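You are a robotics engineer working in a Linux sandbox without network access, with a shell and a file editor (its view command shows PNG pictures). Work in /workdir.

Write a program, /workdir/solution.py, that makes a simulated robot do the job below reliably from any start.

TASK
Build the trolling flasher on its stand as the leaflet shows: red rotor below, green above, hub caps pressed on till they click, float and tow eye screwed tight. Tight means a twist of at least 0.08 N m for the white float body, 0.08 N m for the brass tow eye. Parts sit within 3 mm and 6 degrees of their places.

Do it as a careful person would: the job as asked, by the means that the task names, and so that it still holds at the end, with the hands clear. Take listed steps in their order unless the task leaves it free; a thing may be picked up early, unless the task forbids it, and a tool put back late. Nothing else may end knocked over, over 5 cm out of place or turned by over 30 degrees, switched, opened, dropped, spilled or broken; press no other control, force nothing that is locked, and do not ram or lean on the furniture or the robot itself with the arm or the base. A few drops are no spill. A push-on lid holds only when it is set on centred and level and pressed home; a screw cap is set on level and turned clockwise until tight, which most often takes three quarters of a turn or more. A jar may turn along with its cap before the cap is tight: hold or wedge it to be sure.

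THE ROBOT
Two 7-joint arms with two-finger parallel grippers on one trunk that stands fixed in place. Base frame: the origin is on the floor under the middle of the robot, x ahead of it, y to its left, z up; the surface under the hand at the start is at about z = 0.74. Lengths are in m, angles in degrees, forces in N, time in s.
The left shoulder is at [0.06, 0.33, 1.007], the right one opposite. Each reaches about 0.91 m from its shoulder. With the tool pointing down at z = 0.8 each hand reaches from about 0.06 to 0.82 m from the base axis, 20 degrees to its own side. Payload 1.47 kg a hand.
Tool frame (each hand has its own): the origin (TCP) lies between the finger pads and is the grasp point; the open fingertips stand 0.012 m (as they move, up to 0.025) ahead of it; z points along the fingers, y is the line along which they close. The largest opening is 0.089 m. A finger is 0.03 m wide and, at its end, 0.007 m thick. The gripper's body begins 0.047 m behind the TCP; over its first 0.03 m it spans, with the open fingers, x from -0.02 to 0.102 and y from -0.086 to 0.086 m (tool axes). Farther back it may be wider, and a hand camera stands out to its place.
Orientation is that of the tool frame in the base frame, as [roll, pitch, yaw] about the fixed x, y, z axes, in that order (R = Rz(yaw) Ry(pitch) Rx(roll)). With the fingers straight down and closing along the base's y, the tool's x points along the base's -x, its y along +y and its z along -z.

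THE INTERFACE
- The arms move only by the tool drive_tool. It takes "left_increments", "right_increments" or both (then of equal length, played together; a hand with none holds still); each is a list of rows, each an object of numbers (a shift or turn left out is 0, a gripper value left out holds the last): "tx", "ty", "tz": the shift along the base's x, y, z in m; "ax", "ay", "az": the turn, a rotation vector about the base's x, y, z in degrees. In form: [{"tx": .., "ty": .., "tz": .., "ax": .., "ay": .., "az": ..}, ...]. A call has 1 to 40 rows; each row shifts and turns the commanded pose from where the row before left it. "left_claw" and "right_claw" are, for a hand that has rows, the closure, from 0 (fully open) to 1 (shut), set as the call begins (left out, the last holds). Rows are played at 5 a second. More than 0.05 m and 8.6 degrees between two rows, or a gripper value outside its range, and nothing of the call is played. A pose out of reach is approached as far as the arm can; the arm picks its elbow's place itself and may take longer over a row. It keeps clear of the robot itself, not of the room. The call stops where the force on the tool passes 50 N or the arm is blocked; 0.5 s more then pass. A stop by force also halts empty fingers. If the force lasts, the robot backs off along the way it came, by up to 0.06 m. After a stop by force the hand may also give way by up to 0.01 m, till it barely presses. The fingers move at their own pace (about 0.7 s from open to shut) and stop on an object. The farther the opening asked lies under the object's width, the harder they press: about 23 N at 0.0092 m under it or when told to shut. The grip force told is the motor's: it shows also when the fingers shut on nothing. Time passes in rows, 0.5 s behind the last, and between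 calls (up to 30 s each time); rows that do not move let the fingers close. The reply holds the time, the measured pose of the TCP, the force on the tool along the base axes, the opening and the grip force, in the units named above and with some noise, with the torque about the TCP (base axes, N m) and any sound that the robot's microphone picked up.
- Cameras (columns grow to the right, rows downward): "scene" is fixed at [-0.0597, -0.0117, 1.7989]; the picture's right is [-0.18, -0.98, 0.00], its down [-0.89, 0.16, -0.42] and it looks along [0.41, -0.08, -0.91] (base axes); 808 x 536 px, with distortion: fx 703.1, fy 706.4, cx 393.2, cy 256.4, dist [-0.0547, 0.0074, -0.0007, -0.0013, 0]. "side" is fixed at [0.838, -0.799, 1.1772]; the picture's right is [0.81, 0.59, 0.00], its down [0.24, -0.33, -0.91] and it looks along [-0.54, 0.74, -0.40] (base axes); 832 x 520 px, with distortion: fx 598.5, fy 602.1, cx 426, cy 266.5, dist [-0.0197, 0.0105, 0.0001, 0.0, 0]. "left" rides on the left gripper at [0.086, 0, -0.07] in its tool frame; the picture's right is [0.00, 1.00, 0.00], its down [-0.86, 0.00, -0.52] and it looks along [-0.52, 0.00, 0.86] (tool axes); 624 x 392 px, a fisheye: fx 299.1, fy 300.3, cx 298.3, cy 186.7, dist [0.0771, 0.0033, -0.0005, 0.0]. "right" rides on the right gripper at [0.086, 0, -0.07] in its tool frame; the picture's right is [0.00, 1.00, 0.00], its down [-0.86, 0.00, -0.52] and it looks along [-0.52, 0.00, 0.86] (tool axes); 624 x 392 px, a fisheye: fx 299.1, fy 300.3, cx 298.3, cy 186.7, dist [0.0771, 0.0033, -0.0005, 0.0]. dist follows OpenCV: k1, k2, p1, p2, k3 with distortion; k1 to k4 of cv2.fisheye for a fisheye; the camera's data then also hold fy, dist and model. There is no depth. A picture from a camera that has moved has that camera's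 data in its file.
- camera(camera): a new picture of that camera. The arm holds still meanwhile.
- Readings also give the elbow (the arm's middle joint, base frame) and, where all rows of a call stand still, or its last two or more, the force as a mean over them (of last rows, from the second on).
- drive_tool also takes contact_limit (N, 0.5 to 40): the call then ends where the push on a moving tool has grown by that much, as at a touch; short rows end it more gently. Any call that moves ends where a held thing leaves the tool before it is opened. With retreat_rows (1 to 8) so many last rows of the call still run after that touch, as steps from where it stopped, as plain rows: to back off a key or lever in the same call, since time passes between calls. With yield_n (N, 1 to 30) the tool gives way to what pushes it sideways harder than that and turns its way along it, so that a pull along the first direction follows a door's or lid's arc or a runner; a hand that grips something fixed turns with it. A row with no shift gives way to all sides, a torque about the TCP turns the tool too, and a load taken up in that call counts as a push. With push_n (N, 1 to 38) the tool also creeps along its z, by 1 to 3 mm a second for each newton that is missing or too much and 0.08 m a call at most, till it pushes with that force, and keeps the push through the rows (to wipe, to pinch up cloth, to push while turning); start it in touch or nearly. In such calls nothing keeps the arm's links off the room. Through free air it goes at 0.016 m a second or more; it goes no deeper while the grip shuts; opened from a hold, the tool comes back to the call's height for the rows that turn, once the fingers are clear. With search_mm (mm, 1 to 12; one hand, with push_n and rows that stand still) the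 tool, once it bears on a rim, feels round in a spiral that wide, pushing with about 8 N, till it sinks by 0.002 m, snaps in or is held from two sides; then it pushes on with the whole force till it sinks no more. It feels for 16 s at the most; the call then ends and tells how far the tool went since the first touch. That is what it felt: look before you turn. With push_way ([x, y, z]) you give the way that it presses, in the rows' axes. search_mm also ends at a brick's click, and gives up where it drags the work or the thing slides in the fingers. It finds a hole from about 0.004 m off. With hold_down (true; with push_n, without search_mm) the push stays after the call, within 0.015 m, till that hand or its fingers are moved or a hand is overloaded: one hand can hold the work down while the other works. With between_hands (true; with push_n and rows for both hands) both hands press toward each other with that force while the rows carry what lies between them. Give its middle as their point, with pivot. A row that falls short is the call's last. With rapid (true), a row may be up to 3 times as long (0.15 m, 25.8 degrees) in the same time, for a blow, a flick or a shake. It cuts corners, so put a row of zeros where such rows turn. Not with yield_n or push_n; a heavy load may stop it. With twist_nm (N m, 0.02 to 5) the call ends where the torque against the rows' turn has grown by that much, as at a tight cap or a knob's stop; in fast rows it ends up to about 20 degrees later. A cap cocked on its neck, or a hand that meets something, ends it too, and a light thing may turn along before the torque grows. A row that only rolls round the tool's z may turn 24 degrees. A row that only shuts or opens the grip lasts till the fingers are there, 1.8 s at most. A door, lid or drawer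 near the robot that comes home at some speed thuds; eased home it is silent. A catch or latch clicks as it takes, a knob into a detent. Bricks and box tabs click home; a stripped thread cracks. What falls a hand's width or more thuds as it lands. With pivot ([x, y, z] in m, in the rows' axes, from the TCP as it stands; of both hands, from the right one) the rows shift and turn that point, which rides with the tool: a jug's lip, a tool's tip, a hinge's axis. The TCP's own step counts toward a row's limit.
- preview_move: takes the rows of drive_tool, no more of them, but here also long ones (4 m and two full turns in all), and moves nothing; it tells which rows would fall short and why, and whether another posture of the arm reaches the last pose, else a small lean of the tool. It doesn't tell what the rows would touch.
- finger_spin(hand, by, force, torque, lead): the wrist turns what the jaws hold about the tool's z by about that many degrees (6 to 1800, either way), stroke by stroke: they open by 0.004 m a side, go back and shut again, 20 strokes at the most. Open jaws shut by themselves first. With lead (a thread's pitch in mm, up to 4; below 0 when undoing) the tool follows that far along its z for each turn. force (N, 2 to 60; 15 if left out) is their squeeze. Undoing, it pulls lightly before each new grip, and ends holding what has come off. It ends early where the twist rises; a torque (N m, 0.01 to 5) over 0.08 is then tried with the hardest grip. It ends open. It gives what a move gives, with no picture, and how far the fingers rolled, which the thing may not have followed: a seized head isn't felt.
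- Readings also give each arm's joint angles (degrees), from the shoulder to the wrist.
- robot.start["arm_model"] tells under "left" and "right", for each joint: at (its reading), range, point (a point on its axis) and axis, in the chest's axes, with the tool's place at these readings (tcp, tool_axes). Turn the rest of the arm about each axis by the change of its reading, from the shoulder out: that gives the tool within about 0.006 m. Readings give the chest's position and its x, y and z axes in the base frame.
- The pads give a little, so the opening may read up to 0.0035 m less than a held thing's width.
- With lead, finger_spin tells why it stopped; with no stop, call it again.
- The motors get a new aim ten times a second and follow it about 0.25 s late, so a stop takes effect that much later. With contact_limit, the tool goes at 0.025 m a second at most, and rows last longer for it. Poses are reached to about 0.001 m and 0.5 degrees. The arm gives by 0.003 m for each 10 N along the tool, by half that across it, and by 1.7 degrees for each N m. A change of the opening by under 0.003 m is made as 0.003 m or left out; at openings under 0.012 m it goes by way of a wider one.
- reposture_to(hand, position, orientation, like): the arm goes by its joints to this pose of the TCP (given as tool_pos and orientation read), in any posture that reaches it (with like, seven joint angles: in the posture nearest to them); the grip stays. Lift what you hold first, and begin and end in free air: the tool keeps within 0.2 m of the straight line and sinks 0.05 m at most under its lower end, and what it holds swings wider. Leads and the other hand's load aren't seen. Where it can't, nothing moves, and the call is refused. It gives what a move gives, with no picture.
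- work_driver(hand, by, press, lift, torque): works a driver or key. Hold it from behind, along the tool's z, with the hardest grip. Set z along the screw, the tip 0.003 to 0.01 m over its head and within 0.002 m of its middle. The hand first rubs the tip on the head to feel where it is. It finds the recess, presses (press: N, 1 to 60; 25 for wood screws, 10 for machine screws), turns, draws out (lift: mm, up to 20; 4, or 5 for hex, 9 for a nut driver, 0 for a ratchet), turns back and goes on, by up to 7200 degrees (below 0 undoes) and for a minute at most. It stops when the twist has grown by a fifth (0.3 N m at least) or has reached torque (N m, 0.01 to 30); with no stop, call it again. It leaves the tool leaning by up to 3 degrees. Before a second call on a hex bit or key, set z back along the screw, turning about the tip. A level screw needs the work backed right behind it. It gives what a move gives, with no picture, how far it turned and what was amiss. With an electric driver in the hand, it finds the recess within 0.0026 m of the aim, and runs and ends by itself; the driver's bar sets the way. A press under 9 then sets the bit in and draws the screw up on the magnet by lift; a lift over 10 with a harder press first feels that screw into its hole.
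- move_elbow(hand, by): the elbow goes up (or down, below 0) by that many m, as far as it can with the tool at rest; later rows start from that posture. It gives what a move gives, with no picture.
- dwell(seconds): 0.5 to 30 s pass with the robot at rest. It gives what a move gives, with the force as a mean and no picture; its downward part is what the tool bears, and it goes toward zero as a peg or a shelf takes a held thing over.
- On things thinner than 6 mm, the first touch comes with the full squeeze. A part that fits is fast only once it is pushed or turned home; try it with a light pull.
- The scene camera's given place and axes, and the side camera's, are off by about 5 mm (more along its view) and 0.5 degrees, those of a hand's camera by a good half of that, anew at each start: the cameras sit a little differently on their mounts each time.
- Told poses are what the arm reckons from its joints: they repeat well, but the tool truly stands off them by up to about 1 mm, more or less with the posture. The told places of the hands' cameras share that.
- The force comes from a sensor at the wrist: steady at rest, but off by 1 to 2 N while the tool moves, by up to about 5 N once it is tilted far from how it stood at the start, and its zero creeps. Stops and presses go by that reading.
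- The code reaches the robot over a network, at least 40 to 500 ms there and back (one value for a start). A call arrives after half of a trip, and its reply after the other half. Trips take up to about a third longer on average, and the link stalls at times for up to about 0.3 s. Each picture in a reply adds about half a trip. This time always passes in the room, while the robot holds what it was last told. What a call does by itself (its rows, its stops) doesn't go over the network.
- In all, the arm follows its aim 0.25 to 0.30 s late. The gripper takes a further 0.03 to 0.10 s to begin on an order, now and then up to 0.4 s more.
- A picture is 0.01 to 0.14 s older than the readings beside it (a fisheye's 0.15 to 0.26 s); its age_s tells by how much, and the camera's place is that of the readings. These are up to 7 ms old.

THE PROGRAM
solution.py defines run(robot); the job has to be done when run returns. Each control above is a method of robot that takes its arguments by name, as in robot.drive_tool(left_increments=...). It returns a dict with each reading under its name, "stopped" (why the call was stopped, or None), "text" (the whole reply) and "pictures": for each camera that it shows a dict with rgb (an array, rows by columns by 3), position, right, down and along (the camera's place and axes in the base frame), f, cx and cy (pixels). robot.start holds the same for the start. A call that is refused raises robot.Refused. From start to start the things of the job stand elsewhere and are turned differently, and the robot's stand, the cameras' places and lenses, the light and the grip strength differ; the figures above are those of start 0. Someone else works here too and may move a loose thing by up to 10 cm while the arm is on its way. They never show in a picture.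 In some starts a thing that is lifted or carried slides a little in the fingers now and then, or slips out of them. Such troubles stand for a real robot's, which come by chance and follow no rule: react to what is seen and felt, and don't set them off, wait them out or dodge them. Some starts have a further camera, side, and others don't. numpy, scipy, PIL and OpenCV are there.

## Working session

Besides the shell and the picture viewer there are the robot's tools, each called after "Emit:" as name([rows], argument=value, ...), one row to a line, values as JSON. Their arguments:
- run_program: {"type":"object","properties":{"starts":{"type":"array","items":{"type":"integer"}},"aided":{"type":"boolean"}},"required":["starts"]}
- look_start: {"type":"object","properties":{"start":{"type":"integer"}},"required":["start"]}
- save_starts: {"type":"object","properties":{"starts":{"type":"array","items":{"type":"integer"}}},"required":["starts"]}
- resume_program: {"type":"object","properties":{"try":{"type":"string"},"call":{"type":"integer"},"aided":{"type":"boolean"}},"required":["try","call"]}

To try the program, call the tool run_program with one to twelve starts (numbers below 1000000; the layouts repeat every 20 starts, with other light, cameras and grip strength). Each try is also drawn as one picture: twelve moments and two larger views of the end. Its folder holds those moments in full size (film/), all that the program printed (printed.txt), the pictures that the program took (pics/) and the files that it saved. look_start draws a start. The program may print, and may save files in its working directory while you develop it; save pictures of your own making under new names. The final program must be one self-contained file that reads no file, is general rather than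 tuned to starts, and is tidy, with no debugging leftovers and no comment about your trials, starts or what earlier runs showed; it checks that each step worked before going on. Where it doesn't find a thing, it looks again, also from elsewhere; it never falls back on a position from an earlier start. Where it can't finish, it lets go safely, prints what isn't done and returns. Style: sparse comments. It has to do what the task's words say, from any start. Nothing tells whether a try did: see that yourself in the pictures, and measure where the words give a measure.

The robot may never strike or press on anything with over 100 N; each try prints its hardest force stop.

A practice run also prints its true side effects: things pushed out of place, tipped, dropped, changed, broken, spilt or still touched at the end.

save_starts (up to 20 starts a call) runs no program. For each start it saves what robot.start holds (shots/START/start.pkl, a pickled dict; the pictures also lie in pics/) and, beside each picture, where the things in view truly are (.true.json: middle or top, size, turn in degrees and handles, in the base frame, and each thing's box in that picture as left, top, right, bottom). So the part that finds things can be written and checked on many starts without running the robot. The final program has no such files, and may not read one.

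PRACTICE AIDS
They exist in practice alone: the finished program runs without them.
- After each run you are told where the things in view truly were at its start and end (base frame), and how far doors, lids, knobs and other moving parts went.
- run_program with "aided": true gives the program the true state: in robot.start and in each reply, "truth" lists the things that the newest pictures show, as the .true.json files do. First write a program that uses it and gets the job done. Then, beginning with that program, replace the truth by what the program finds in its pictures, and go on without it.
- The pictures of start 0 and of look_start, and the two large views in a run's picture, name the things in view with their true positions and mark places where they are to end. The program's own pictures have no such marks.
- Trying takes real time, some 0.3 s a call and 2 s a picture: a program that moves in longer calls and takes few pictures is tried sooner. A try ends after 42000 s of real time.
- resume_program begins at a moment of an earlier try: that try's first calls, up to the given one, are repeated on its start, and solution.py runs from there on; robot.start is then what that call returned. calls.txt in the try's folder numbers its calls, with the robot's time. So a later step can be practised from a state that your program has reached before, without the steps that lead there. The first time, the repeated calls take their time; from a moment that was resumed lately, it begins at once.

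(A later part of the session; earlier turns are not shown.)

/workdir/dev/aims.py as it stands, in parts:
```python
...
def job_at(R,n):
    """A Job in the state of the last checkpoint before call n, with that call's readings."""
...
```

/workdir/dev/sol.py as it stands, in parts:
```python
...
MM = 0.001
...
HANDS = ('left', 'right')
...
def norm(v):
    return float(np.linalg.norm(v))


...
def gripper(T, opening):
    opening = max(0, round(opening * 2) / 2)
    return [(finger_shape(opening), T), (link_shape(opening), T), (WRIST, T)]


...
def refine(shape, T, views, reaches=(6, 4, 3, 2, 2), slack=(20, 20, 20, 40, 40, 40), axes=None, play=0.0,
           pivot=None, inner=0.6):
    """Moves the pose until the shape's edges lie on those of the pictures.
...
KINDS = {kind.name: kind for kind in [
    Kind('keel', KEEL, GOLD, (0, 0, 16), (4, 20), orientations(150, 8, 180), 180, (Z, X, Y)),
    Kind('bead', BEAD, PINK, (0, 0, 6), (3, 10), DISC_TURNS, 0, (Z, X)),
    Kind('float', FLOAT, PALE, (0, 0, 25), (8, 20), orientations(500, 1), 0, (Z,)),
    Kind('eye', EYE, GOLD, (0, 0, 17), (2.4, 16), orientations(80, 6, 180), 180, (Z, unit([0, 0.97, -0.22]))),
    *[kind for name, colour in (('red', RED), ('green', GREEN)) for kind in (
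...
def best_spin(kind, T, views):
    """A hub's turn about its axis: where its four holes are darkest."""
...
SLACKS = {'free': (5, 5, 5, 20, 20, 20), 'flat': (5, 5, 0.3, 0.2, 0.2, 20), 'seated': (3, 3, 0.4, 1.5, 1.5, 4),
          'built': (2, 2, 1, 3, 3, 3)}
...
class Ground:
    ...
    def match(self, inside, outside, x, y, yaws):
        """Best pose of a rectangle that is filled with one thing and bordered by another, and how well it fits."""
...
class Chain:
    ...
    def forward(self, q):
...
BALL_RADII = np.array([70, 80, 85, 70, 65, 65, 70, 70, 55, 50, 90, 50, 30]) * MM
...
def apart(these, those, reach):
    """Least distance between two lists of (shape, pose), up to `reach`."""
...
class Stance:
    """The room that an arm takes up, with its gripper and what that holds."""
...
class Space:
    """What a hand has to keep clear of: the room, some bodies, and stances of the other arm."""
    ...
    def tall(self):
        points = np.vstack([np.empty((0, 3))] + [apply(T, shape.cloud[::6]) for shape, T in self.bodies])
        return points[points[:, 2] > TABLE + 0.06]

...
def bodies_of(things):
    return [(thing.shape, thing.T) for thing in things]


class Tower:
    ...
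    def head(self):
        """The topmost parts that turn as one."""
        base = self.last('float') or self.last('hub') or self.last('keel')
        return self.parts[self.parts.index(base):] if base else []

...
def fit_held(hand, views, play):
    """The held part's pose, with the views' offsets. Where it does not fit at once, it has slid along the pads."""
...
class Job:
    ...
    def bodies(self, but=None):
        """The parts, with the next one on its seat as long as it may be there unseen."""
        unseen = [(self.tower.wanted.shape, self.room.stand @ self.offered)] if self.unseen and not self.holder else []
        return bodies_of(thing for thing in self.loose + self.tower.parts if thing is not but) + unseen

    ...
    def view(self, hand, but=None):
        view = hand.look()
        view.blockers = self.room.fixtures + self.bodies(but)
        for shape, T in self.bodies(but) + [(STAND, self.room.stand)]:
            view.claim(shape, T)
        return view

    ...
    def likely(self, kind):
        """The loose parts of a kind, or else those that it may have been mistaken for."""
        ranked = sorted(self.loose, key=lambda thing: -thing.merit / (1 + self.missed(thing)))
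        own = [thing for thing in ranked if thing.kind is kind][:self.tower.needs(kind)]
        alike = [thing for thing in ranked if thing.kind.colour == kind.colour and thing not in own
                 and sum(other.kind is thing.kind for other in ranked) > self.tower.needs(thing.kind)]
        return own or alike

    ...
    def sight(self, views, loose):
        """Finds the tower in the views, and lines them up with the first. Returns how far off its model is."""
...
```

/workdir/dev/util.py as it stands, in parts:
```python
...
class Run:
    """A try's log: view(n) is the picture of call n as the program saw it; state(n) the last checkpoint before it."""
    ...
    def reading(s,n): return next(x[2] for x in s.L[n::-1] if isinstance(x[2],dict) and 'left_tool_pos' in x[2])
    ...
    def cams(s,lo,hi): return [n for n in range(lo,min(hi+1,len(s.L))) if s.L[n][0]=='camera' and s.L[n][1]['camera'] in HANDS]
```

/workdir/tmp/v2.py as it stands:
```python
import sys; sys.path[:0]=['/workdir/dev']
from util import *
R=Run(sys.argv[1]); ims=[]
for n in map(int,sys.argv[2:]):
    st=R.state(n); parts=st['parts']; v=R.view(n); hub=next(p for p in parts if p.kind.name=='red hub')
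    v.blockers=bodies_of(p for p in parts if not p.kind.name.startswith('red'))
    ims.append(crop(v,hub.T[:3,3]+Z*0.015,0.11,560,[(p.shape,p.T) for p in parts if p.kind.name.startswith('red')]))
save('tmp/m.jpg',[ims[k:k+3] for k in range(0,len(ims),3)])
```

View /workdir/tmp/m.jpg

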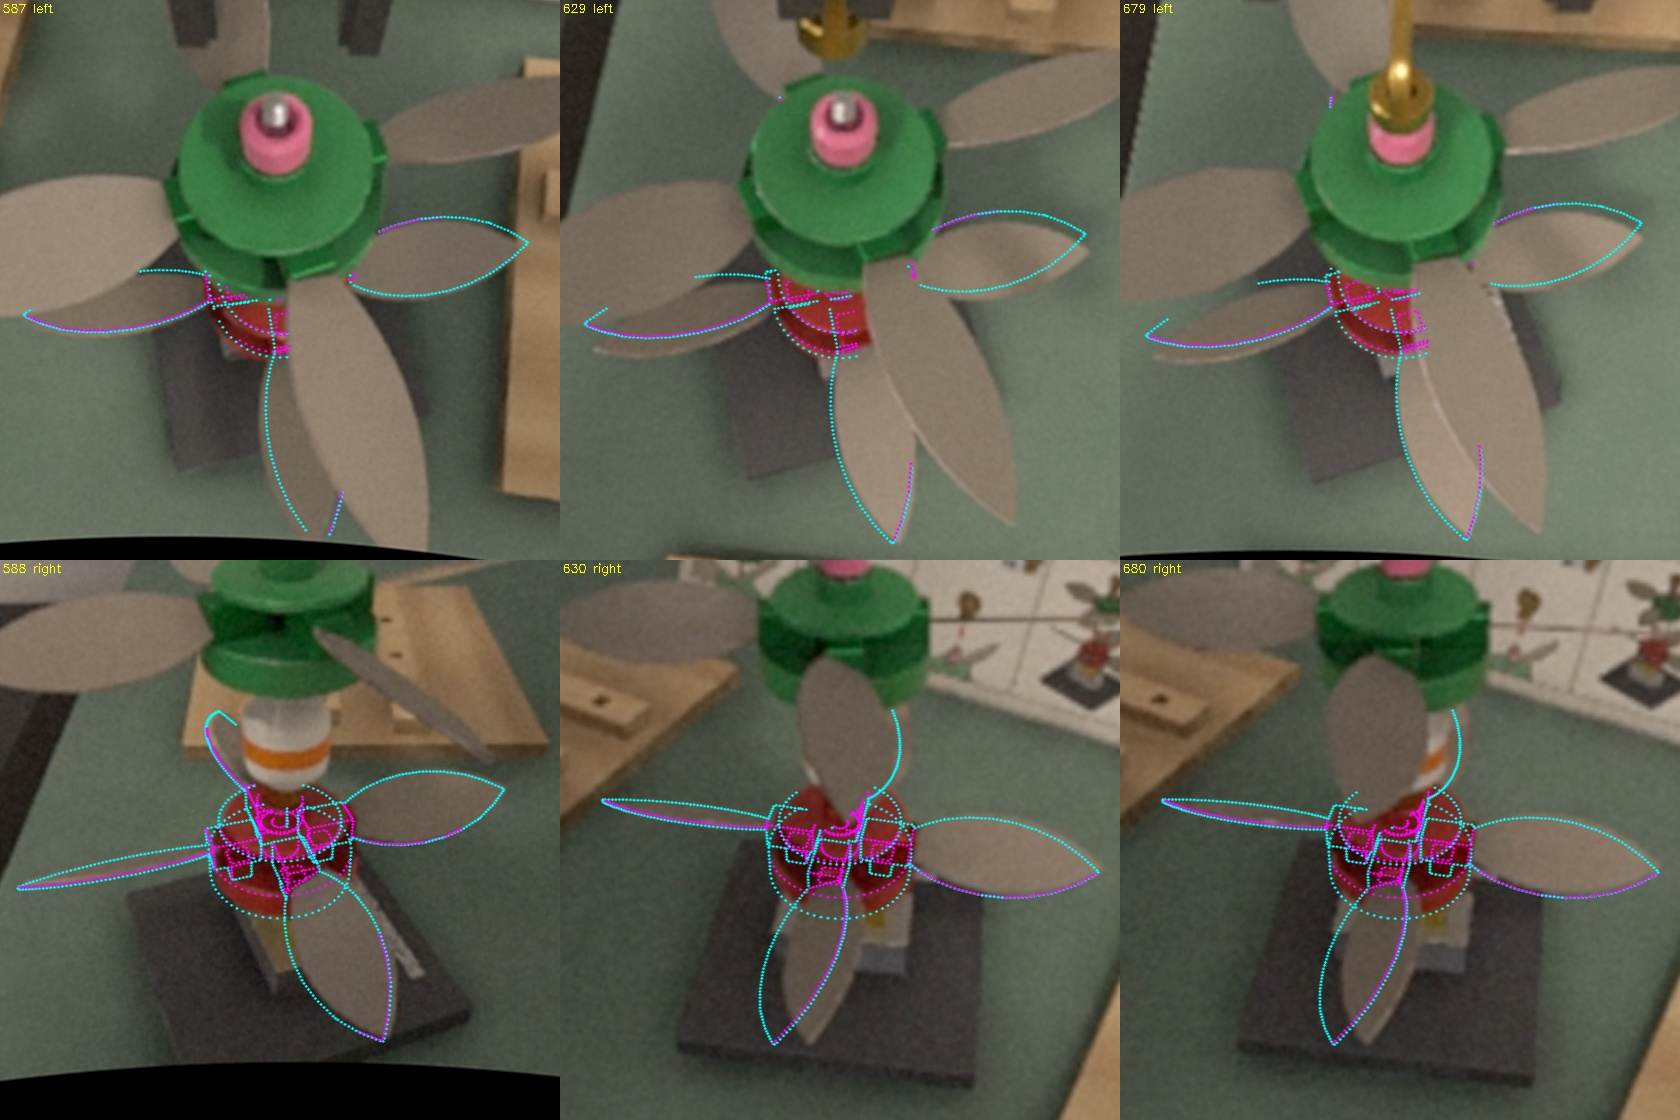

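```bash
cd /workdir; python tmp/v2.py 016_start103 592 595 610 619 620; cat > tmp/v3.py <<'E'
import sys; sys.path[:0]=['/workdir/dev']
from aims import *
R=Run(sys.argv[1]); lo,hi=int(sys.argv[2]),int(sys.argv[3]); prev=None
for n in range(lo,hi):
    r=R.L[n][2]
    if not isinstance(r,dict) or 'left_tool_pos' not in r: continue
    job=job_at(R,n); out=[]
    for h in job.hands:
        if prev is None or np.abs(prev[h.name]-h.q).max()<0.3: continue
        qs=np.linspace(prev[h.name],h.q,25); P=h.chain.forward(qs)[0]; b=[]; a=[]
        for T,q in zip(P,qs):
            st=Stance(h.chain,T,q,h.opening); sp=Space(job.room,bodies_of(job.tower.parts))
            b.append(apart(st.bodies,sp.bodies,0.06)); a.append((cdist(sp.tall,st.balls)-BALL_RADII).min())
        out.append(f'{h.name} gripper {min(b)/MM:.0f}@{np.argmin(b)} arm {min(a)/MM:.0f}@{np.argmin(a)}')
    prev={h.name:h.q for h in job.hands}
    if out: print(n,R.L[n][0][:5],*out)
E
python tmp/v3.py 016_start103 584 632
```

```text
586 drive left gripper 5@0 arm -26@0
589 repos right gripper 32@5 arm 16@7
591 repos right gripper 39@23 arm 36@24
593 repos right gripper 14@16 arm 19@17
594 drive right gripper 40@21 arm 25@23
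597 drive right gripper 36@24 arm 24@5
598 drive right gripper 36@0 arm 29@0
599 drive right gripper 37@0 arm 28@24
600 repos right gripper 19@7 arm 26@9
601 drive right gripper 60@0 arm 77@24
603 drive right gripper 60@0 arm 77@0
605 drive right gripper 60@0 arm 77@0
607 repos right gripper 60@0 arm 81@0
609 repos right gripper 60@0 arm 76@24
612 drive right gripper 60@0 arm 76@0
614 drive right gripper 60@0 arm 82@0
616 repos right gripper 60@0 arm 84@0
617 repos left gripper 9@7 arm 4@1
618 drive left gripper 29@24 arm 31@24
621 drive left gripper 42@0 arm 31@0
622 drive left gripper 44@2 arm 35@0
623 drive left gripper 54@24 arm 43@24 right gripper 60@0 arm 139@0
624 drive left gripper 54@0 arm 43@0
625 drive right gripper 60@0 arm 139@0
626 repos left gripper 16@7 arm 1@7
628 repos right gripper 50@17 arm 68@20
631 drive left gripper 25@24 arm 11@24
```

View /workdir/tmp/m.jpg

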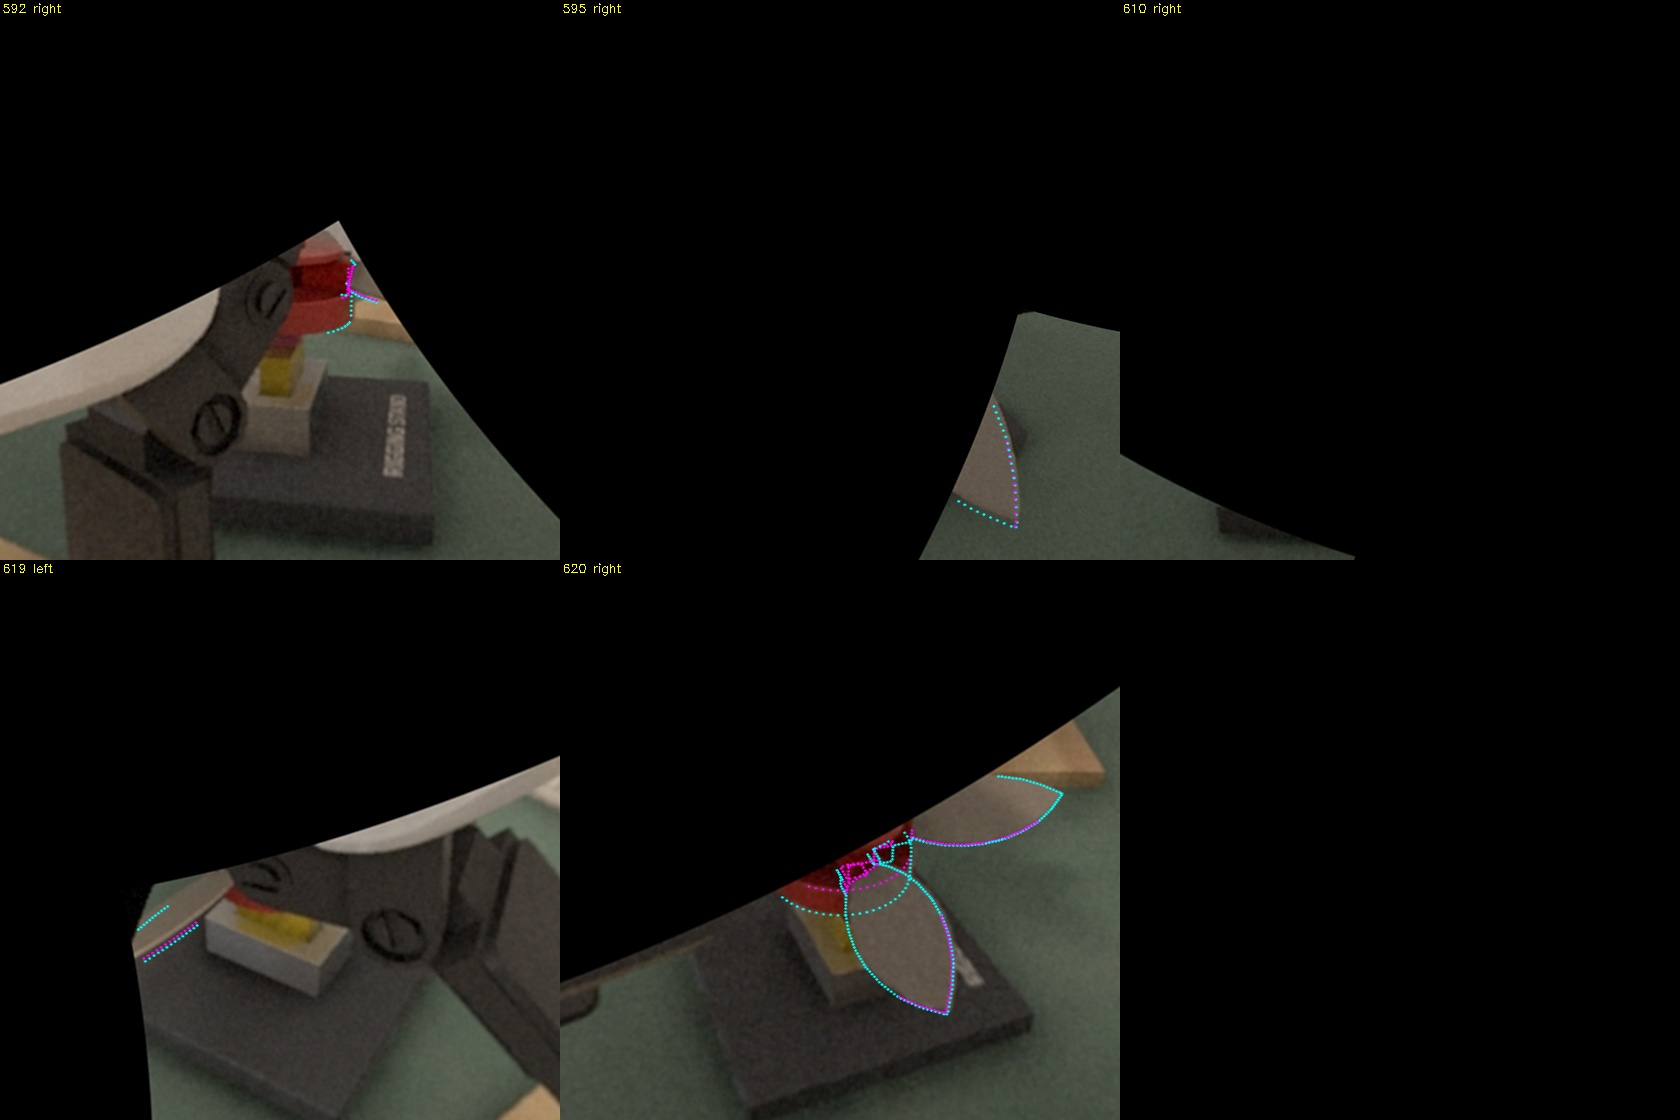

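```bash
cd /workdir; cat src/h_arm.py; cat > tmp/v4.py <<'E'
import sys; sys.path[:0]=['/workdir/dev']
from aims import *
R=Run(sys.argv[1]); n=int(sys.argv[2]); job=job_at(R,n); h=job.rig.hands[R.L[n][1]['hand']]; q0=np.array(R.reading(n-1)[h.name+'_joint angles'])
print(q0,h.q,R.L[n][1]['like']); print(R.L[n][2]['text'][:600])
qs=np.linspace(q0,h.q,25); P=h.chain.forward(qs)[0]; sp=Space(job.room,bodies_of(job.tower.parts))
for T,q in list(zip(P,qs))[:14]:
    st=Stance(h.chain,T,q,h.opening); d=cdist(sp.tall,st.balls)-BALL_RADII; i,j=np.unravel_index(d.argmin(),d.shape)
    print(T[:3,3],[round(apart([b],sp.bodies,0.06)/MM) for b in st.bodies],'ball',j,round(d.min()/MM),sp.tall[i],'arm',round(d[:,:10].min()/MM))
E
python tmp/v4.py 016_start103 626
```

```text
# -------------------------------------------------------------------- arms

HOME = np.array([0, 0, 0, 110, 0, 70, 0.0])
DOWN = np.diag([-1.0, 1.0, -1.0])


def lean_and_yaw(R):
    """Splits tool orientations into a lean from straight down (rotation vector) and a yaw."""
    z = R[..., 2]
    axis = np.cross(-Z, z)
    lean = unit(axis + 1e-9 * X) * np.degrees(np.arctan2(np.linalg.norm(axis, axis=-1), -z[..., 2]))[..., None]
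    upright = Rotation.from_rotvec(-lean, degrees=True).as_matrix() @ R @ DOWN
    return lean, np.degrees(np.arctan2(upright[..., 1, 0], upright[..., 0, 0]))


def locks(qa, qb):
    """Whether the wrist comes straight between two postures. Rows wind the arm up there."""
    return np.minimum(np.abs(qa[..., 5]), np.abs(qb[..., 5])) * np.sign(qa[..., 5] * qb[..., 5]) < 8


class Chain:
    """Kinematics of one arm, for many postures at once."""

    def __init__(self, model, chest):
        self.at, self.range = np.array(model['at']), np.array(model['range'])
        self.axes = unit(np.array(model['axis'])) @ chest[:3, :3].T
        self.points = apply(chest, np.array(model['point']))
        self.tool = chest @ pose(Rotation.from_matrix(np.array(model['tool_axes']).T).as_matrix(), model['tcp'])
        self.skew = np.array([np.cross(np.eye(3), a) for a in self.axes])
        self.shoulder = self.points[0]
        T, _, axes = self.forward(HOME[None])
        self.home_azimuth = heading(T[0, :3, 3] - self.shoulder)
        self.home_yaw = lean_and_yaw(T[0, :3, :3])[1]
        self.sense = np.sign(axes[0, [0, 6], 2])

    def forward(self, q):
        a = np.radians(q - self.at)[..., None, None]
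        turns = np.eye(3) + np.sin(a) * self.skew + (1 - np.cos(a)) * (self.skew @ self.skew)
        R, p = np.broadcast_to(np.eye(3), (len(q), 3, 3)), np.zeros((len(q), 3))
        points, axes = np.empty((len(q), 7, 3)), np.empty((len(q), 7, 3))
        for i in range(7):
            points[:, i], axes[:, i] = R @ self.points[i] + p, R @ self.axes[i]
            R = R @ turns[:, i]
            p = points[:, i] - R @ self.points[i]
        T = np.zeros((len(q), 4, 4))
        T[:, :3, :3], T[:, :3, 3], T[:, 3, 3] = R @ self.tool[:3, :3], R @ self.tool[:3, 3] + p, 1
        return T, points, axes

    def azimuth(self, T):
        wrist = T[..., :3, 3] - 0.22 * T[..., :3, 2] - self.shoulder
        return np.degrees(np.arctan2(wrist[..., 1], wrist[..., 0]))

    def roll(self, T):
        """Yaw of the tool from the middle of the wrist's range."""
        return wrap(lean_and_yaw(T[..., :3, :3])[1] - self.home_yaw - self.azimuth(T) + self.home_azimuth)

    def descend(self, q, goals):
        pull = np.array([0, 0, 2e-5, 0, 3e-6, 0, 0])
        for _ in range(18):
            T, points, axes = self.forward(q)
            miss = np.c_[goals[:, :3, 3] - T[:, :3, 3],
                         0.2 * Rotation.from_matrix(goals[:, :3, :3] @ T[:, :3, :3].transpose(0, 2, 1)).as_rotvec()]
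            J = np.concatenate([np.cross(axes, T[:, None, :3, 3] - points), 0.2 * axes], 2)
            H = J @ J.transpose(0, 2, 1) + np.diag(pull + 1e-4)
            step = np.linalg.solve(H, J @ miss[..., None] - (10 * pull * np.radians(q))[..., None])[..., 0]
            q = q + np.degrees(step) * np.minimum(1, 0.5 / (np.abs(step).max(1, keepdims=True) + 1e-9))
            q = np.c_[np.clip(q, *self.range.T)[:, :6], wrap(q[:, 6])]
        room = np.minimum(q - self.range[:, 0], self.range[:, 1] - q)
        cost = 2 * (np.maximum(0, 1 - room / [45, 45, 45, 25, 45, 45, 45]) ** 2).sum(1) + (q[:, 4] / 110) ** 2
        cost += 3 * np.maximum(0, 1 - np.abs(q[:, 5]) / 25) + np.maximum(0, 1 - q[:, 3] / 60) ** 2 * 8
        bad = (np.linalg.norm(miss, axis=1) > 0.005) | (room.min(1) < 9) | (q[:, 3] < 30) | (np.abs(q[:, 2]) > 35)
        return q, np.where(bad, np.inf, cost)

    def solve(self, goals):
        """Elbow-up postures for the tool poses, and a cost for each (infinite where out of reach)."""
        seed = np.tile(HOME, (len(goals), 1))
        seed[:, 0] = self.sense[0] * wrap(self.azimuth(goals) - self.home_azimuth)
        seed[:, 6] = self.sense[1] * self.roll(goals)
        q, cost = self.descend(seed, goals)
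        twisted = np.flatnonzero(np.abs(q[:, 4]) > 90)
        if len(twisted):
            seed = q[twisted] * [1, 1, 1, 1, 1, -1, 1] - np.sign(q[twisted, 4:5]) * [0, 0, 0, 0, 180, 0, 180]
            other, other_cost = self.descend(seed, goals[twisted])
            better = other_cost < cost[twisted]
            q[twisted[better]], cost[twisted[better]] = other[better], other_cost[better]
        return q, cost

    def posture(self, T):
        q, cost = self.solve(T[None])
        return q[0] if np.isfinite(cost[0]) else None

    def goes_on(self, q, T):
        """Whether rows take the arm from this posture to a pose nearby."""
        there = self.posture(T)
        return there is not None and np.abs(there - q).max() < 45

    def balls(self, q):
        """Middles of the balls (of BALL_RADII) that stand for the arm and its gripper."""
        (T,), (p,), (axes,) = self.forward(q[None])
        forearm = axes[4] * np.sign(axes[4] @ (p[4] - p[3]))
        return np.vstack([(p[1] + p[2]) / 2, p[2], p[3], p[4] - np.outer([0.32, 0.24, 0.16, 0.08, 0], forearm),
                          apply(T, [[0, 0, -0.25], [0, 0, -0.17], [0, 0, -0.08], [0, 0, -0.01], [0.086, 0, -0.075]])])


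BALL_RADII = np.array([70, 80, 85, 70, 65, 65, 70, 70, 55, 50, 90, 50, 30]) * MM
ARM_BALLS = np.arange(len(BALL_RADII)) < 8


[   9.4   17.7   49.7  127.2 -101.8    9.3    0.8] [ 45.8 -15.1   0.5 124.3   0.   70.8 -37.6] [46.050203089792525, -15.194047597942905, -7.447606738052253e-05, 124.48764230122461, 0.0017877049745700247, 70.70411811347127, -37.917534099316015]
time: 981.9
left_tool_pos: [0.3362, 0.0421, 1.0169]
left_orientation: [-179.9, 0.2, -83.9]
left_wrist_force: [-0.4, 0.1, -0.3]
left_moment: [-0.03, -0.05, 0.0]
left_opening: 0.004
left_grasp_force: 18.9
left_joint angles: [45.8, -15.1, 0.5, 124.3, 0.0, 70.8, -37.6]
left_elbow: [0.0423, 0.348, 1.3042]
right_tool_pos: [0.3514, -0.2518, 0.9032]
right_orientation: [179.9, -44.8, 119.9]
right_wrist_force: [-0.6, 0.7, -0.5]
right_moment: [-0.05, -0.06, -0.03]
right_opening: 0.0184
right_grasp_force: 0.0
right_joint angles: [-5.3, -5.8, -4.5, 139.7, 33.1, 80.2, -145.5]
right_elbow: [0.082, -0.336, 1.
[ 0.305 -0.175  0.89 ] [60, 55, 60] ball 10 44 [ 0.363 -0.032  0.916] arm 74
[ 0.324 -0.17   0.894] [60, 60, 53] ball 10 35 [ 0.368 -0.036  0.915] arm 77
[ 0.342 -0.164  0.898] [60, 60, 43] ball 10 26 [ 0.368 -0.036  0.915] arm 81
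[ 0.359 -0.156  0.903] [60, 55, 35] ball 10 18 [ 0.368 -0.036  0.915] arm 85
[ 0.375 -0.147  0.909] [60, 47, 40] ball 10 11 [ 0.368 -0.036  0.915] arm 90
[ 0.39  -0.136  0.915] [60, 39, 44] ball 10 6 [ 0.374 -0.041  0.913] arm 95
[ 0.403 -0.125  0.921] [44, 27, 47] ball 10 3 [ 0.376 -0.042  0.913] arm 101
[ 0.414 -0.113  0.928] [48, 16, 51] ball 10 1 [ 0.376 -0.042  0.913] arm 104
[ 0.424 -0.1    0.935] [46, 19, 55] ball 10 2 [ 0.376 -0.042  0.913] arm 108
[ 0.432 -0.086  0.942] [38, 22, 57] ball 10 5 [ 0.376 -0.042  0.913] arm 112
[ 0.438 -0.072  0.948] [42, 27, 60] ball 10 10 [ 0.376 -0.042  0.913] arm 117
[ 0.442 -0.059  0.955] [43, 27, 59] ball 10 16 [ 0.368 -0.036  0.915] arm 120
[ 0.444 -0.045  0.961] [50, 35, 60] ball 10 22 [ 0.368 -0.036  0.915] arm 124
[ 0.444 -0.032  0.966] [55, 39, 60] ball 10 29 [ 0.368 -0.036  0.915] arm 128
```

```bash
cd /workdir; cat > tmp/v5.py <<'E'
import sys,re; sys.path[:0]=['/workdir/dev']
from aims import *
for d in sorted(glob.glob('runs/01[456]_*')):
    R=Run(d[5:]); sights={}; 
    for l in open(d+'/notes.txt'):
        m=re.match(r'\[(\d+) .*?\] sight \[(.*?)\] \[(.*?)\]',l)
        if m: sights[int(m[1])]=(np.array(m[2].split(),float),float(m[3].split()[2]))
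    prev=None; low=[]; out=[]; job=None; sf=None
    for n in range(1,len(R.L)):
        r=R.L[n][2]
        f=[x for x in R.states if int(x[-8:-4])<n][-1:]
        if n in sights and job and any(p.kind.sort=='vane' for p in job.tower.head()):
            c=min(low,default=(60,0,''))
            if abs(sights[n][1])>1.8 or c[0]<17: out.append(f'  {n} step {len(job.tower.parts)} spin {sights[n][1]:.1f} closest {c[0]:.0f} at {c[1]} {c[2]}')
        if n in sights: low=[]
        if not isinstance(r,dict) or 'left_tool_pos' not in r: continue
        if f and f!=sf: job=job_at(R,n-1); sf=f
        q={h:np.array(r[h+'_joint angles']) for h in HANDS}
        if job and R.L[n][0]=='reposture_to' and any(p.kind.sort=='vane' for p in job.tower.head()):
            h=job.rig.hands[R.L[n][1]['hand']]; qs=np.linspace(prev[h.name],q[h.name],25); P=h.chain.forward(qs)[0]; B=bodies_of(job.tower.head())
            c=[(apart([b],B,0.04)/MM,n,f'{h.name} body{k} @{i}') for i,T in enumerate(P) if norm(T[:3,3]-B[0][1][:3,3])<0.33 for k,b in enumerate(gripper(T,r[h.name+'_opening']/MM))]
            low+=c
        prev=q
    print(d[5:],len(sights)); print('\n'.join(out))
E
python tmp/v5.py
```

```text
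014_start101 18
  174 step 5 spin 0.2 closest 16 at 158 left body0 @8
  285 step 8 spin 0.2 closest 9 at 259 right body0 @7
  432 step 12 spin -0.5 closest 10 at 415 right body0 @5
  507 step 14 spin 0.1 closest 14 at 505 right body0 @23
  531 step 15 spin 0.1 closest 16 at 527 left body0 @14
  563 step 16 spin 0.8 closest 15 at 549 right body1 @24
  613 step 17 spin 0.2 closest 12 at 608 left body2 @3
014_start102 18
  159 step 5 spin 0.2 closest 17 at 142 left body0 @6
  183 step 6 spin 0.7 closest 9 at 179 left body2 @3
  206 step 7 spin 0.0 closest 13 at 203 left body0 @17
  397 step 12 spin -0.0 closest 15 at 382 right body2 @21
  438 step 13 spin 0.0 closest 8 at 433 left body0 @12
  474 step 14 spin 0.2 closest 10 at 460 left body0 @9
  525 step 16 spin 0.1 closest 13 at 514 right body1 @22
  569 step 17 spin 0.1 closest 12 at 533 right body0 @14
014_start108 19
  165 step 4 spin 0.5 closest 12 at 131 left body0 @12
  222 step 6 spin -0.7 closest 13 at 206 left body0 @1
  243 step 7 spin 0.2 closest 12 at 230 left body0 @8
  277 step 8 spin -0.8 closest 14 at 265 left body0 @7
  462 step 13 spin -0.2 closest 16 at 448 right body0 @9
  515 step 14 spin -0.4 closest 8 at 502 left body0 @17
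  541 step 15 spin -0.9 closest 7 at 523 right body0 @9
  571 step 16 spin -2.1 closest 13 at 566 left body0 @16
  611 step 17 spin 0.5 closest 9 at 596 left body0 @13
  685 step 17 spin -0.1 closest 10 at 659 left body0 @15
015_start100 18
  172 step 5 spin -1.4 closest 15 at 157 left body0 @11
  198 step 6 spin -0.3 closest 12 at 180 left body0 @19
  265 step 8 spin -0.2 closest 14 at 260 right body0 @7
  433 step 12 spin -0.1 closest 13 at 417 left body1 @18
  458 step 13 spin -0.5 closest 11 at 441 right body0 @11
  491 step 14 spin -1.1 closest 8 at 477 left body0 @5
  547 step 16 spin 1.5 closest 11 at 542 left body0 @16
  646 step 17 spin 0.1 closest 12 at 632 left body0 @17
015_start104 18
  146 step 4 spin -0.0 closest 12 at 121 left body0 @12
  182 step 5 spin 0.0 closest 12 at 165 right body0 @7
  302 step 6 spin 0.0 closest 10 at 269 left body0 @4
  374 step 8 spin 0.2 closest 12 at 367 right body0 @5
  529 step 12 spin -0.8 closest 12 at 515 right body0 @7
  554 step 13 spin 0.7 closest 14 at 538 right body0 @7
  591 step 14 spin -0.7 closest 9 at 586 left body2 @7
  643 step 16 spin 1.6 closest 12 at 629 right body0 @10
  680 step 17 spin -1.8 closest 9 at 651 right body0 @9
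015_start107 18
  148 step 4 spin 0.2 closest 13 at 134 left body0 @7
  185 step 5 spin 0.8 closest 11 at 156 left body0 @10
  247 step 6 spin 0.2 closest 13 at 227 right body1 @21
  269 step 7 spin -0.6 closest 15 at 265 left body0 @15
  497 step 12 spin 0.9 closest 17 at 484 right body0 @6
  556 step 14 spin 1.3 closest 12 at 540 left body2 @12
  605 step 16 spin -2.2 closest 11 at 590 right body0 @14
  643 step 17 spin 0.2 closest 9 at 627 left body0 @16
015_start113 18
  146 step 4 spin 0.0 closest 15 at 130 left body1 @2
  283 step 6 spin -0.3 closest 9 at 199 left body0 @4
  305 step 7 spin -0.2 closest 16 at 301 left body0 @14
  342 step 8 spin 0.1 closest 12 at 317 right body0 @15
  501 step 12 spin -0.4 closest 16 at 473 right body0 @4
  566 step 14 spin 0.6 closest 14 at 549 left body2 @21
  590 step 15 spin -0.2 closest 16 at 585 right body0 @15
  618 step 16 spin -1.9 closest 17 at 604 right body0 @4
  723 step 17 spin 0.2 closest 9 at 646 right body0 @5
015_start119 18
  185 step 6 spin 0.4 closest 11 at 167 left body0 @18
  525 step 13 spin -0.2 closest 14 at 480 right body0 @17
  612 step 15 spin 0.5 closest 10 at 595 right body0 @9
  637 step 16 spin 2.3 closest 10 at 635 right body0 @21
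  681 step 17 spin 1.2 closest 10 at 674 right body0 @6
016_start103 18
  174 step 5 spin 0.3 closest 17 at 160 left body0 @8
  200 step 6 spin 0.9 closest 16 at 182 left body0 @12
  397 step 12 spin 1.1 closest 11 at 383 right body0 @10
  440 step 13 spin -0.4 closest 11 at 405 right body0 @7
  531 step 14 spin 1.3 closest 13 at 479 right body0 @14
  630 step 17 spin 3.0 closest 9 at 617 left body0 @7
016_start105 18
  153 step 4 spin -0.7 closest 13 at 130 right body0 @19
  223 step 6 spin 0.0 closest 14 at 218 right body1 @4
  245 step 7 spin 0.2 closest 13 at 241 left body0 @15
  286 step 8 spin 1.0 closest 10 at 260 right body0 @7
  431 step 12 spin 0.1 closest 16 at 416 right body0 @5
  480 step 13 spin 0.1 closest 10 at 440 right body0 @12
  616 step 14 spin -0.0 closest 9 at 493 right body1 @14
  666 step 16 spin -0.3 closest 13 at 661 left body0 @13
  739 step 17 spin -0.1 closest 11 at 678 right body2 @4
016_start106 18
  259 step 6 spin -0.0 closest 14 at 246 right body0 @21
  368 step 8 spin 39.1 closest 10 at 320 right body0 @5
  515 step 12 spin -0.1 closest 11 at 501 right body0 @8
  559 step 13 spin 2.4 closest 10 at 523 right body2 @21
  601 step 14 spin -0.4 closest 9 at 583 right body1 @15
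  654 step 15 spin -0.5 closest 12 at 614 left body0 @21
  679 step 16 spin -0.9 closest 10 at 673 right body0 @1
  714 step 17 spin 0.1 closest 9 at 692 left body1 @17
016_start109 18
  147 step 4 spin -0.4 closest 13 at 133 left body0 @7
  171 step 5 spin -0.2 closest 12 at 155 left body0 @12
  193 step 6 spin 0.2 closest 17 at 179 left body0 @9
  217 step 7 spin 0.9 closest 16 at 214 left body0 @16
  247 step 8 spin -0.2 closest 10 at 234 right body0 @11
  395 step 12 spin 1.9 closest 17 at 391 right body2 @9
  420 step 13 spin -0.4 closest 16 at 416 right body0 @22
  447 step 14 spin 0.4 closest 16 at 429 right body0 @10
  473 step 15 spin -0.6 closest 16 at 455 right body0 @11
  502 step 16 spin 0.7 closest 10 at 489 left body1 @15
  581 step 17 spin -0.2 closest 11 at 522 left body0 @13
016_start110 20
  135 step 4 spin -0.3 closest 16 at 121 left body0 @5
  191 step 6 spin 178.3 closest 22 at 186 right body0 @12
  197 step 6 spin 179.9 closest 40 at 193 right body0 @0
  204 step 6 spin 0.1 closest 15 at 202 left body0 @24
  227 step 7 spin 1.3 closest 16 at 211 left body0 @0
  437 step 12 spin 1.4 closest 11 at 421 right body0 @4
  460 step 13 spin -0.1 closest 8 at 446 right body0 @10
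  484 step 14 spin 0.9 closest 11 at 469 right body0 @8
  509 step 15 spin -0.8 closest 9 at 498 left body1 @7
  536 step 16 spin 1.8 closest 10 at 519 left body0 @10
  560 step 17 spin 0.1 closest 14 at 546 right body1 @13
016_start111 17
```

```bash
cd /workdir; f() { awk -v lo=$2 -v hi=$3 '{n=substr($1,2)+0} n>=lo&&n<=hi' runs/$1/notes.txt | grep -v -E "stroke" | sed 's/ c[0-9]*\]/]/' | cut -c1-170; echo; }; f 016_start110 186 204; f 016_start110 338 349; f 016_start105 556 560;  f 016_start106 606 613; python - <<'E'
import cv2,glob,numpy as np
g=glob.glob('/workdir/runs/016_start110/show_0191*')+glob.glob('/workdir/runs/016_start110/show_0197*')+glob.glob('/workdir/runs/016_start110/show_034[0-8]*')+glob.glob('/workdir/runs/016_start106/show_0612*')
print(g); ims=[cv2.imread(x) for x in g]; ims=[cv2.resize(i,None,fx=300/i.shape[0],fy=300/i.shape[0]) for i in ims]
w=1500; rows=[np.hstack(ims[:2]),np.hstack(ims[2:])]
cv2.imwrite('/workdir/tmp/m.jpg',np.vstack([np.pad(r,((0,0),(0,max(0,w-r.shape[1])),(0,0)))[:,:w] for r in rows]))
E
```

```text
[191 t312] spun? ((2538.62), (0.93), (0.55)) ((983.23), (0.78), (0.22)) [ -0.36 0.03 -12.43]
[191 t312] spun? ((2538.62), (0.93), (0.55)) ((2601.26), (0.85), (0.42)) [ 0.34 -1.17 178.29]
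[191 t312] sight [-1.05 -1.47 -0.76] [ 0.34 -1.17 178.29] apart [0.06 0.74 1. ] 0.85 0.43
[191 t312] grip right [ 0.16 -0.36 0.22] [-0.61 0.97 0.93] judge 0.91 0.69 opening 11.8
[191 t312] SETBACK Setback the tower has shifted
[191 t312] ======== step 6 red vane ['right']
[197 t326] spun? ((2091.96), (0.86), (0.59)) ((616.12), (0.71), (0.24)) [-0.18 -0.46 11.42]
[197 t326] spun? ((2091.96), (0.86), (0.59)) ((3355.09), (0.96), (0.59)) [ -0.1 1.32 179.91]
[197 t326] sight [ 0.24 0.62 -0.63] [ -0.1 1.32 179.91] apart [0.71 0.04 0.71] 0.97 0.6
[197 t326] grip right [-0.19 0.18 0.05] [ 0.83 -0.26 -0.9 ] judge 0.95 0.67 opening 11.8
[197 t326] SETBACK Setback the tower has shifted
[197 t326] ======== step 6 red vane ['right']
[197 t326] making way for right
[204 t342] spun? ((2708.90), (0.96), (0.58)) ((1155.33), (0.77), (0.26)) [-0.77 0.14 11.85]
[204 t342] spun? ((2708.90), (0.96), (0.58)) ((2578.61), (0.88), (0.42)) [ 0.25 -0.11 -179.91]
[204 t342] sight [-0.33 0.2 0.18] [ 0.07 -0.22 0.15] apart [1.34 0.34 0.97] 0.97 0.59
[204 t342] slid? ((660.57), (0.95), (0.57)) ((660.76), (0.95), (0.58)) (0.00, 0.38)
[204 t342] grip right [ 1.13 -0.11 -0.93] [-0.16 0.28 0.16] judge 0.96 0.58 opening 11.8

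[341 t625] examined green hub free 2480.53 moved [ 0.92 -1.49 1.06] tilt 20.82 20.78 1.0 0.69
[341 t625] plan 1.64 right width 15 q 1.19 lean 20.78 set model
[343 t628] last look [0.01 0.93 0.17] 0.25 1.0 0.73
[345 t633] at grasp [-0.38 0.64 0.24] [ 0.3 -1.1 -0.8] gape 4.5
[346 t635] shut 0.0 of 15 [ 0.3 -0.9 -0.6] 22.8
[348 t638] SETBACK Lost the fingers missed the green hub

[556 t951] at grasp [-0.18 -0.19 0.98] [-0.5 -0.7 1.1] gape 4.5
[557 t952] shut 12.0 of 12 [-0.3 -0.5 1.3] 28.0
[558 t953] stopped right stopped in row 1 (right hand): the held thing left the tool; the commanded pose is now the measured one [-0.5 -0.6 1.1] [ 0.05 -0.13 -0.06]
[558 t953] SETBACK Lost the green vane slipped out of the fingers
[559 t954] stopped left stopped (right hand): the held thing left the tool; the commanded pose is now the measured one [-0.6 0.3 -1. ] [-0.05 -0.1 0.01]
[559 t954] posture off [-21.3 -3.3 2.3 130. 7.8 39.2 -24.5] [ 41.13 -13.01 0.7 138.89 -14.2 43.71 51.22]
[559 t954] SETBACK Setback the left arm was held up

[607 t1006] on tower green vane [-1.26 -0.3 -0.34] [ 1.46 0.32 -0.28] 0.98 0.8
[607 t1006] ======== step 15 green cap []
[612 t1013] examined green cap flat 0 moved [-0.48 -0.38 0. ] tilt 0.13 0.13 0.0 0.0
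[612 t1013] SETBACK Lost the green cap is not where it was

['/workdir/runs/016_start110/show_0191_028_aim_red_vane.jpg', '/workdir/runs/016_start110/show_0197_029_aim_red_vane.jpg', '/workdir/runs/016_start110/show_0343_046_last_look.jpg', '/workdir/runs/016_start110/show_0341_045_examine_green_hub.jpg', '/workdir/runs/016_start106/show_0612_072_examine_green_cap.jpg']
```

View /workdir/tmp/m.jpg

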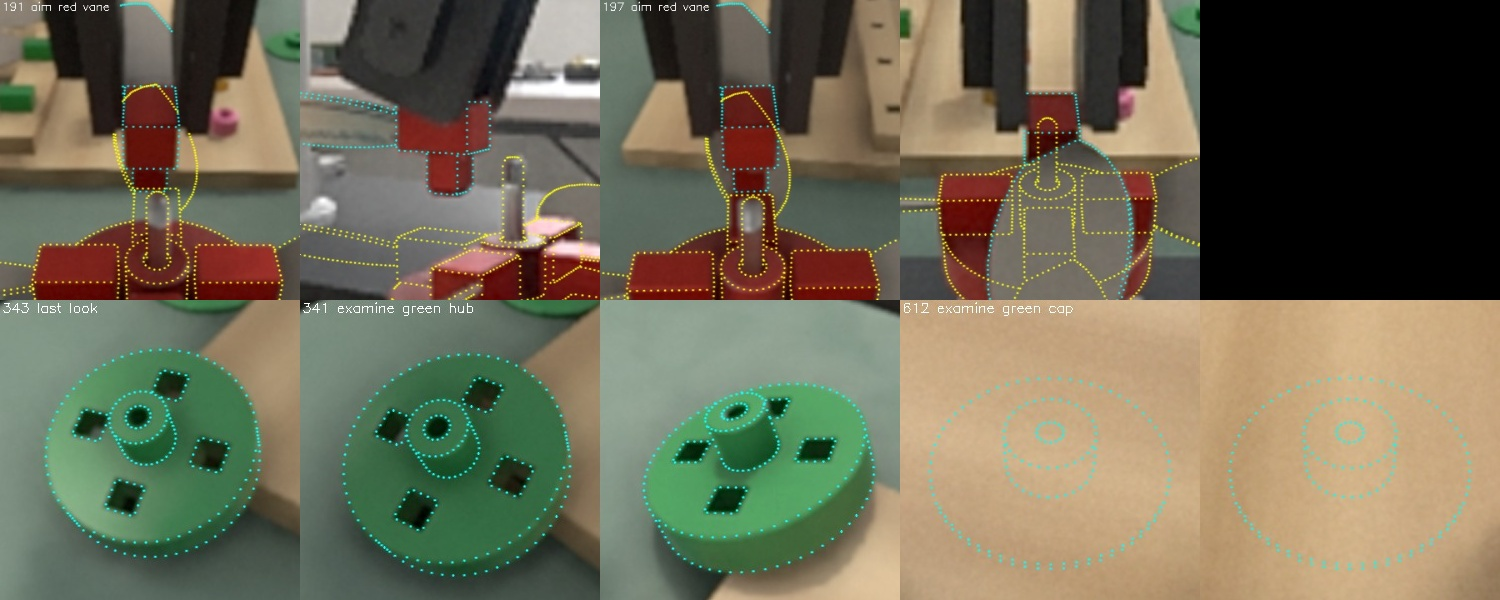

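```bash
cd /workdir; cat > tmp/f1.py <<'E'
import sys,re; sys.path[:0]=['/workdir/dev']
from aims import *
import sol
out=[]
for d in sorted(glob.glob('runs/01[3456]_*')):
    R=Run(d[5:]); prev=''
    for l in open(d+'/notes.txt'):
        m=re.match(r'\[(\d+) .*?\] (\S+) (\S+) (\S+)',l)
        if not m: continue
        n=int(m[1])
        try:
            if m[2]=='examined' and m[4] in('hub','cap') and ' 0 moved' not in l:
                job=job_at(R,n); kind=KINDS[m[3]+' '+m[4]]; V=[R.view(k) for k in R.cams(n-6,n)[-2:]]; th=job.likely(kind)[0]
                for v in V: v.blockers=job.room.fixtures+job.bodies(th)
                T=refine(kind.shape,th.T,V,(6,4,3,2),SLACKS['free'],play=0.7)[0]; T=best_spin(kind,T,V) if kind.spin else T
                T,off=refine(kind.shape,T,V,(3,2,2),SLACKS['free'],play=0.7)
                out.append((d[5:],n,'examine',kind.name,T,off,V))
            if m[2]=='grip':
                job=job_at(R,n); h=job.holder
                if h and h.held.sort in('hub','cap') and not('111' in d and n>130):
                    V=[R.view(k) for k in R.cams(n-1,n)]
                    if prev=='sight': job.sight(V,[(h.held.shape,h.T@h.grip)])
                    T,off=fit_held(h,V,0.25 if prev=='sight' else 0.8)
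                    out.append((d[5:],n,'aim' if prev=='sight' else 'pass',h.held.name,T@h.held.flip if '111' in d else T,off,V))
        except Setback as e: print(d,n,e)
        if m[2] not in('slid?','spun?'): prev=m[2]
for o in out:
    for v in o[-1]: v.__dict__.pop('codes',None); v.signal=None; v.hands=[(s.solids,T) for s,T in v.hands]; v.blockers=[(s.solids,T) for s,T in v.blockers]
pickle.dump(out,open('tmp/flips.pkl','wb')); print(len(out))
E
OMP_NUM_THREADS=1 python tmp/f1.py; cat src/b_shape.py | head -60
```

```text
129

# ------------------------------------------------------------------ shapes

def box(x, y, z):
    return np.array(list(itertools.product(x, y, z)), float)


def lathe(*profile, sides=32):
    a = np.linspace(0, 2 * np.pi, sides, endpoint=False)
    return np.vstack([np.c_[r * np.cos(a), r * np.sin(a), np.full(sides, z)] for r, z in profile])


def oblong(x, y, z):
    return np.array([[x[0], y[0], z], [x[1], y[0], z], [x[1], y[1], z], [x[0], y[1], z]], float)


class Shape:
    """Convex solids (vertices in mm, colour), with the rims of holes drawn on them."""

    def __init__(self, solids, rims=(), spacing=1.5):
        self.solids, self.planes, self.rims, edges, skin = [], [], rims, [], []
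        rng = np.random.default_rng(0)
        for vertices, colour in solids:
            V = vertices * MM
            hull = ConvexHull(V)
            eq = hull.equations
            self.solids.append((V[hull.vertices], colour))
            self.planes.append(eq[np.unique(np.round(eq, 5) + 0.0, axis=0, return_index=True)[1]])
            for i, corners in enumerate(hull.simplices):
                for k, j in enumerate(hull.neighbors[i]):
                    bend = eq[i, :3] @ eq[j, :3]
                    if j > i and bend < 0.9999:
                        a, b = V[np.delete(corners, k)]
                        edges.append((a, b, eq[i, :3], eq[j, :3], bend < 0.6, colour))
            tri = V[hull.simplices]
            area = np.linalg.norm(np.cross(tri[:, 1] - tri[:, 0], tri[:, 2] - tri[:, 0]), axis=1) / 2
            count = int(area.sum() / (2 * spacing * MM) ** 2) + 20
            face = np.searchsorted(np.cumsum(area), (np.arange(count) + 0.5) * area.sum() / count)
            points = np.einsum('ij,ijk->ik', rng.dirichlet([1, 1, 1], count), tri[face])
            skin.append(np.c_[points, eq[face, :3], np.full((count, 2), (colour, area.sum() / count))])
        for loop, normal in rims:
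            for a, b in zip(loop * MM, np.roll(loop, 1, 0) * MM):
                edges.append((a, b, normal, normal, True, HOLE))
        rows = []
        for a, b, n1, n2, sharp, colour in edges:
            count = max(1, round(norm(b - a) / (spacing * MM)))
            weight = min(1.0, norm(b - a) / (spacing * MM))
            for s in (np.arange(count) + 0.5) / count:
                rows.append(np.r_[a + s * (b - a), unit(b - a), n1, n2, sharp, colour, weight])
        self.starts = np.cumsum([0] + [len(p) for p in self.planes[:-1]])
        self.planes = np.vstack(self.planes)
        rows, skin = np.array(rows), np.vstack(skin)
        rows = rows[self.distance(rows[:, :3]) > -0.1 * MM]
        skin = skin[self.distance(skin[:, :3] + skin[:, 3:6] * 0.1 * MM) > 0]
        self.edge, self.along, self.n1, self.n2 = rows[:, :3], rows[:, 3:6], rows[:, 6:9], rows[:, 9:12]
        self.sharp, self.edge_colour, self.weight = rows[:, 12] > 0, rows[:, 13].astype(int), rows[:, 14]
        self.skin, self.spacing = skin, spacing
        self.colours = np.array([colour for _, colour in solids])
        self.vertices = np.vstack([v for v, _ in self.solids])
        self.middle = (self.vertices.min(0) + self.vertices.max(0)) / 2
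```

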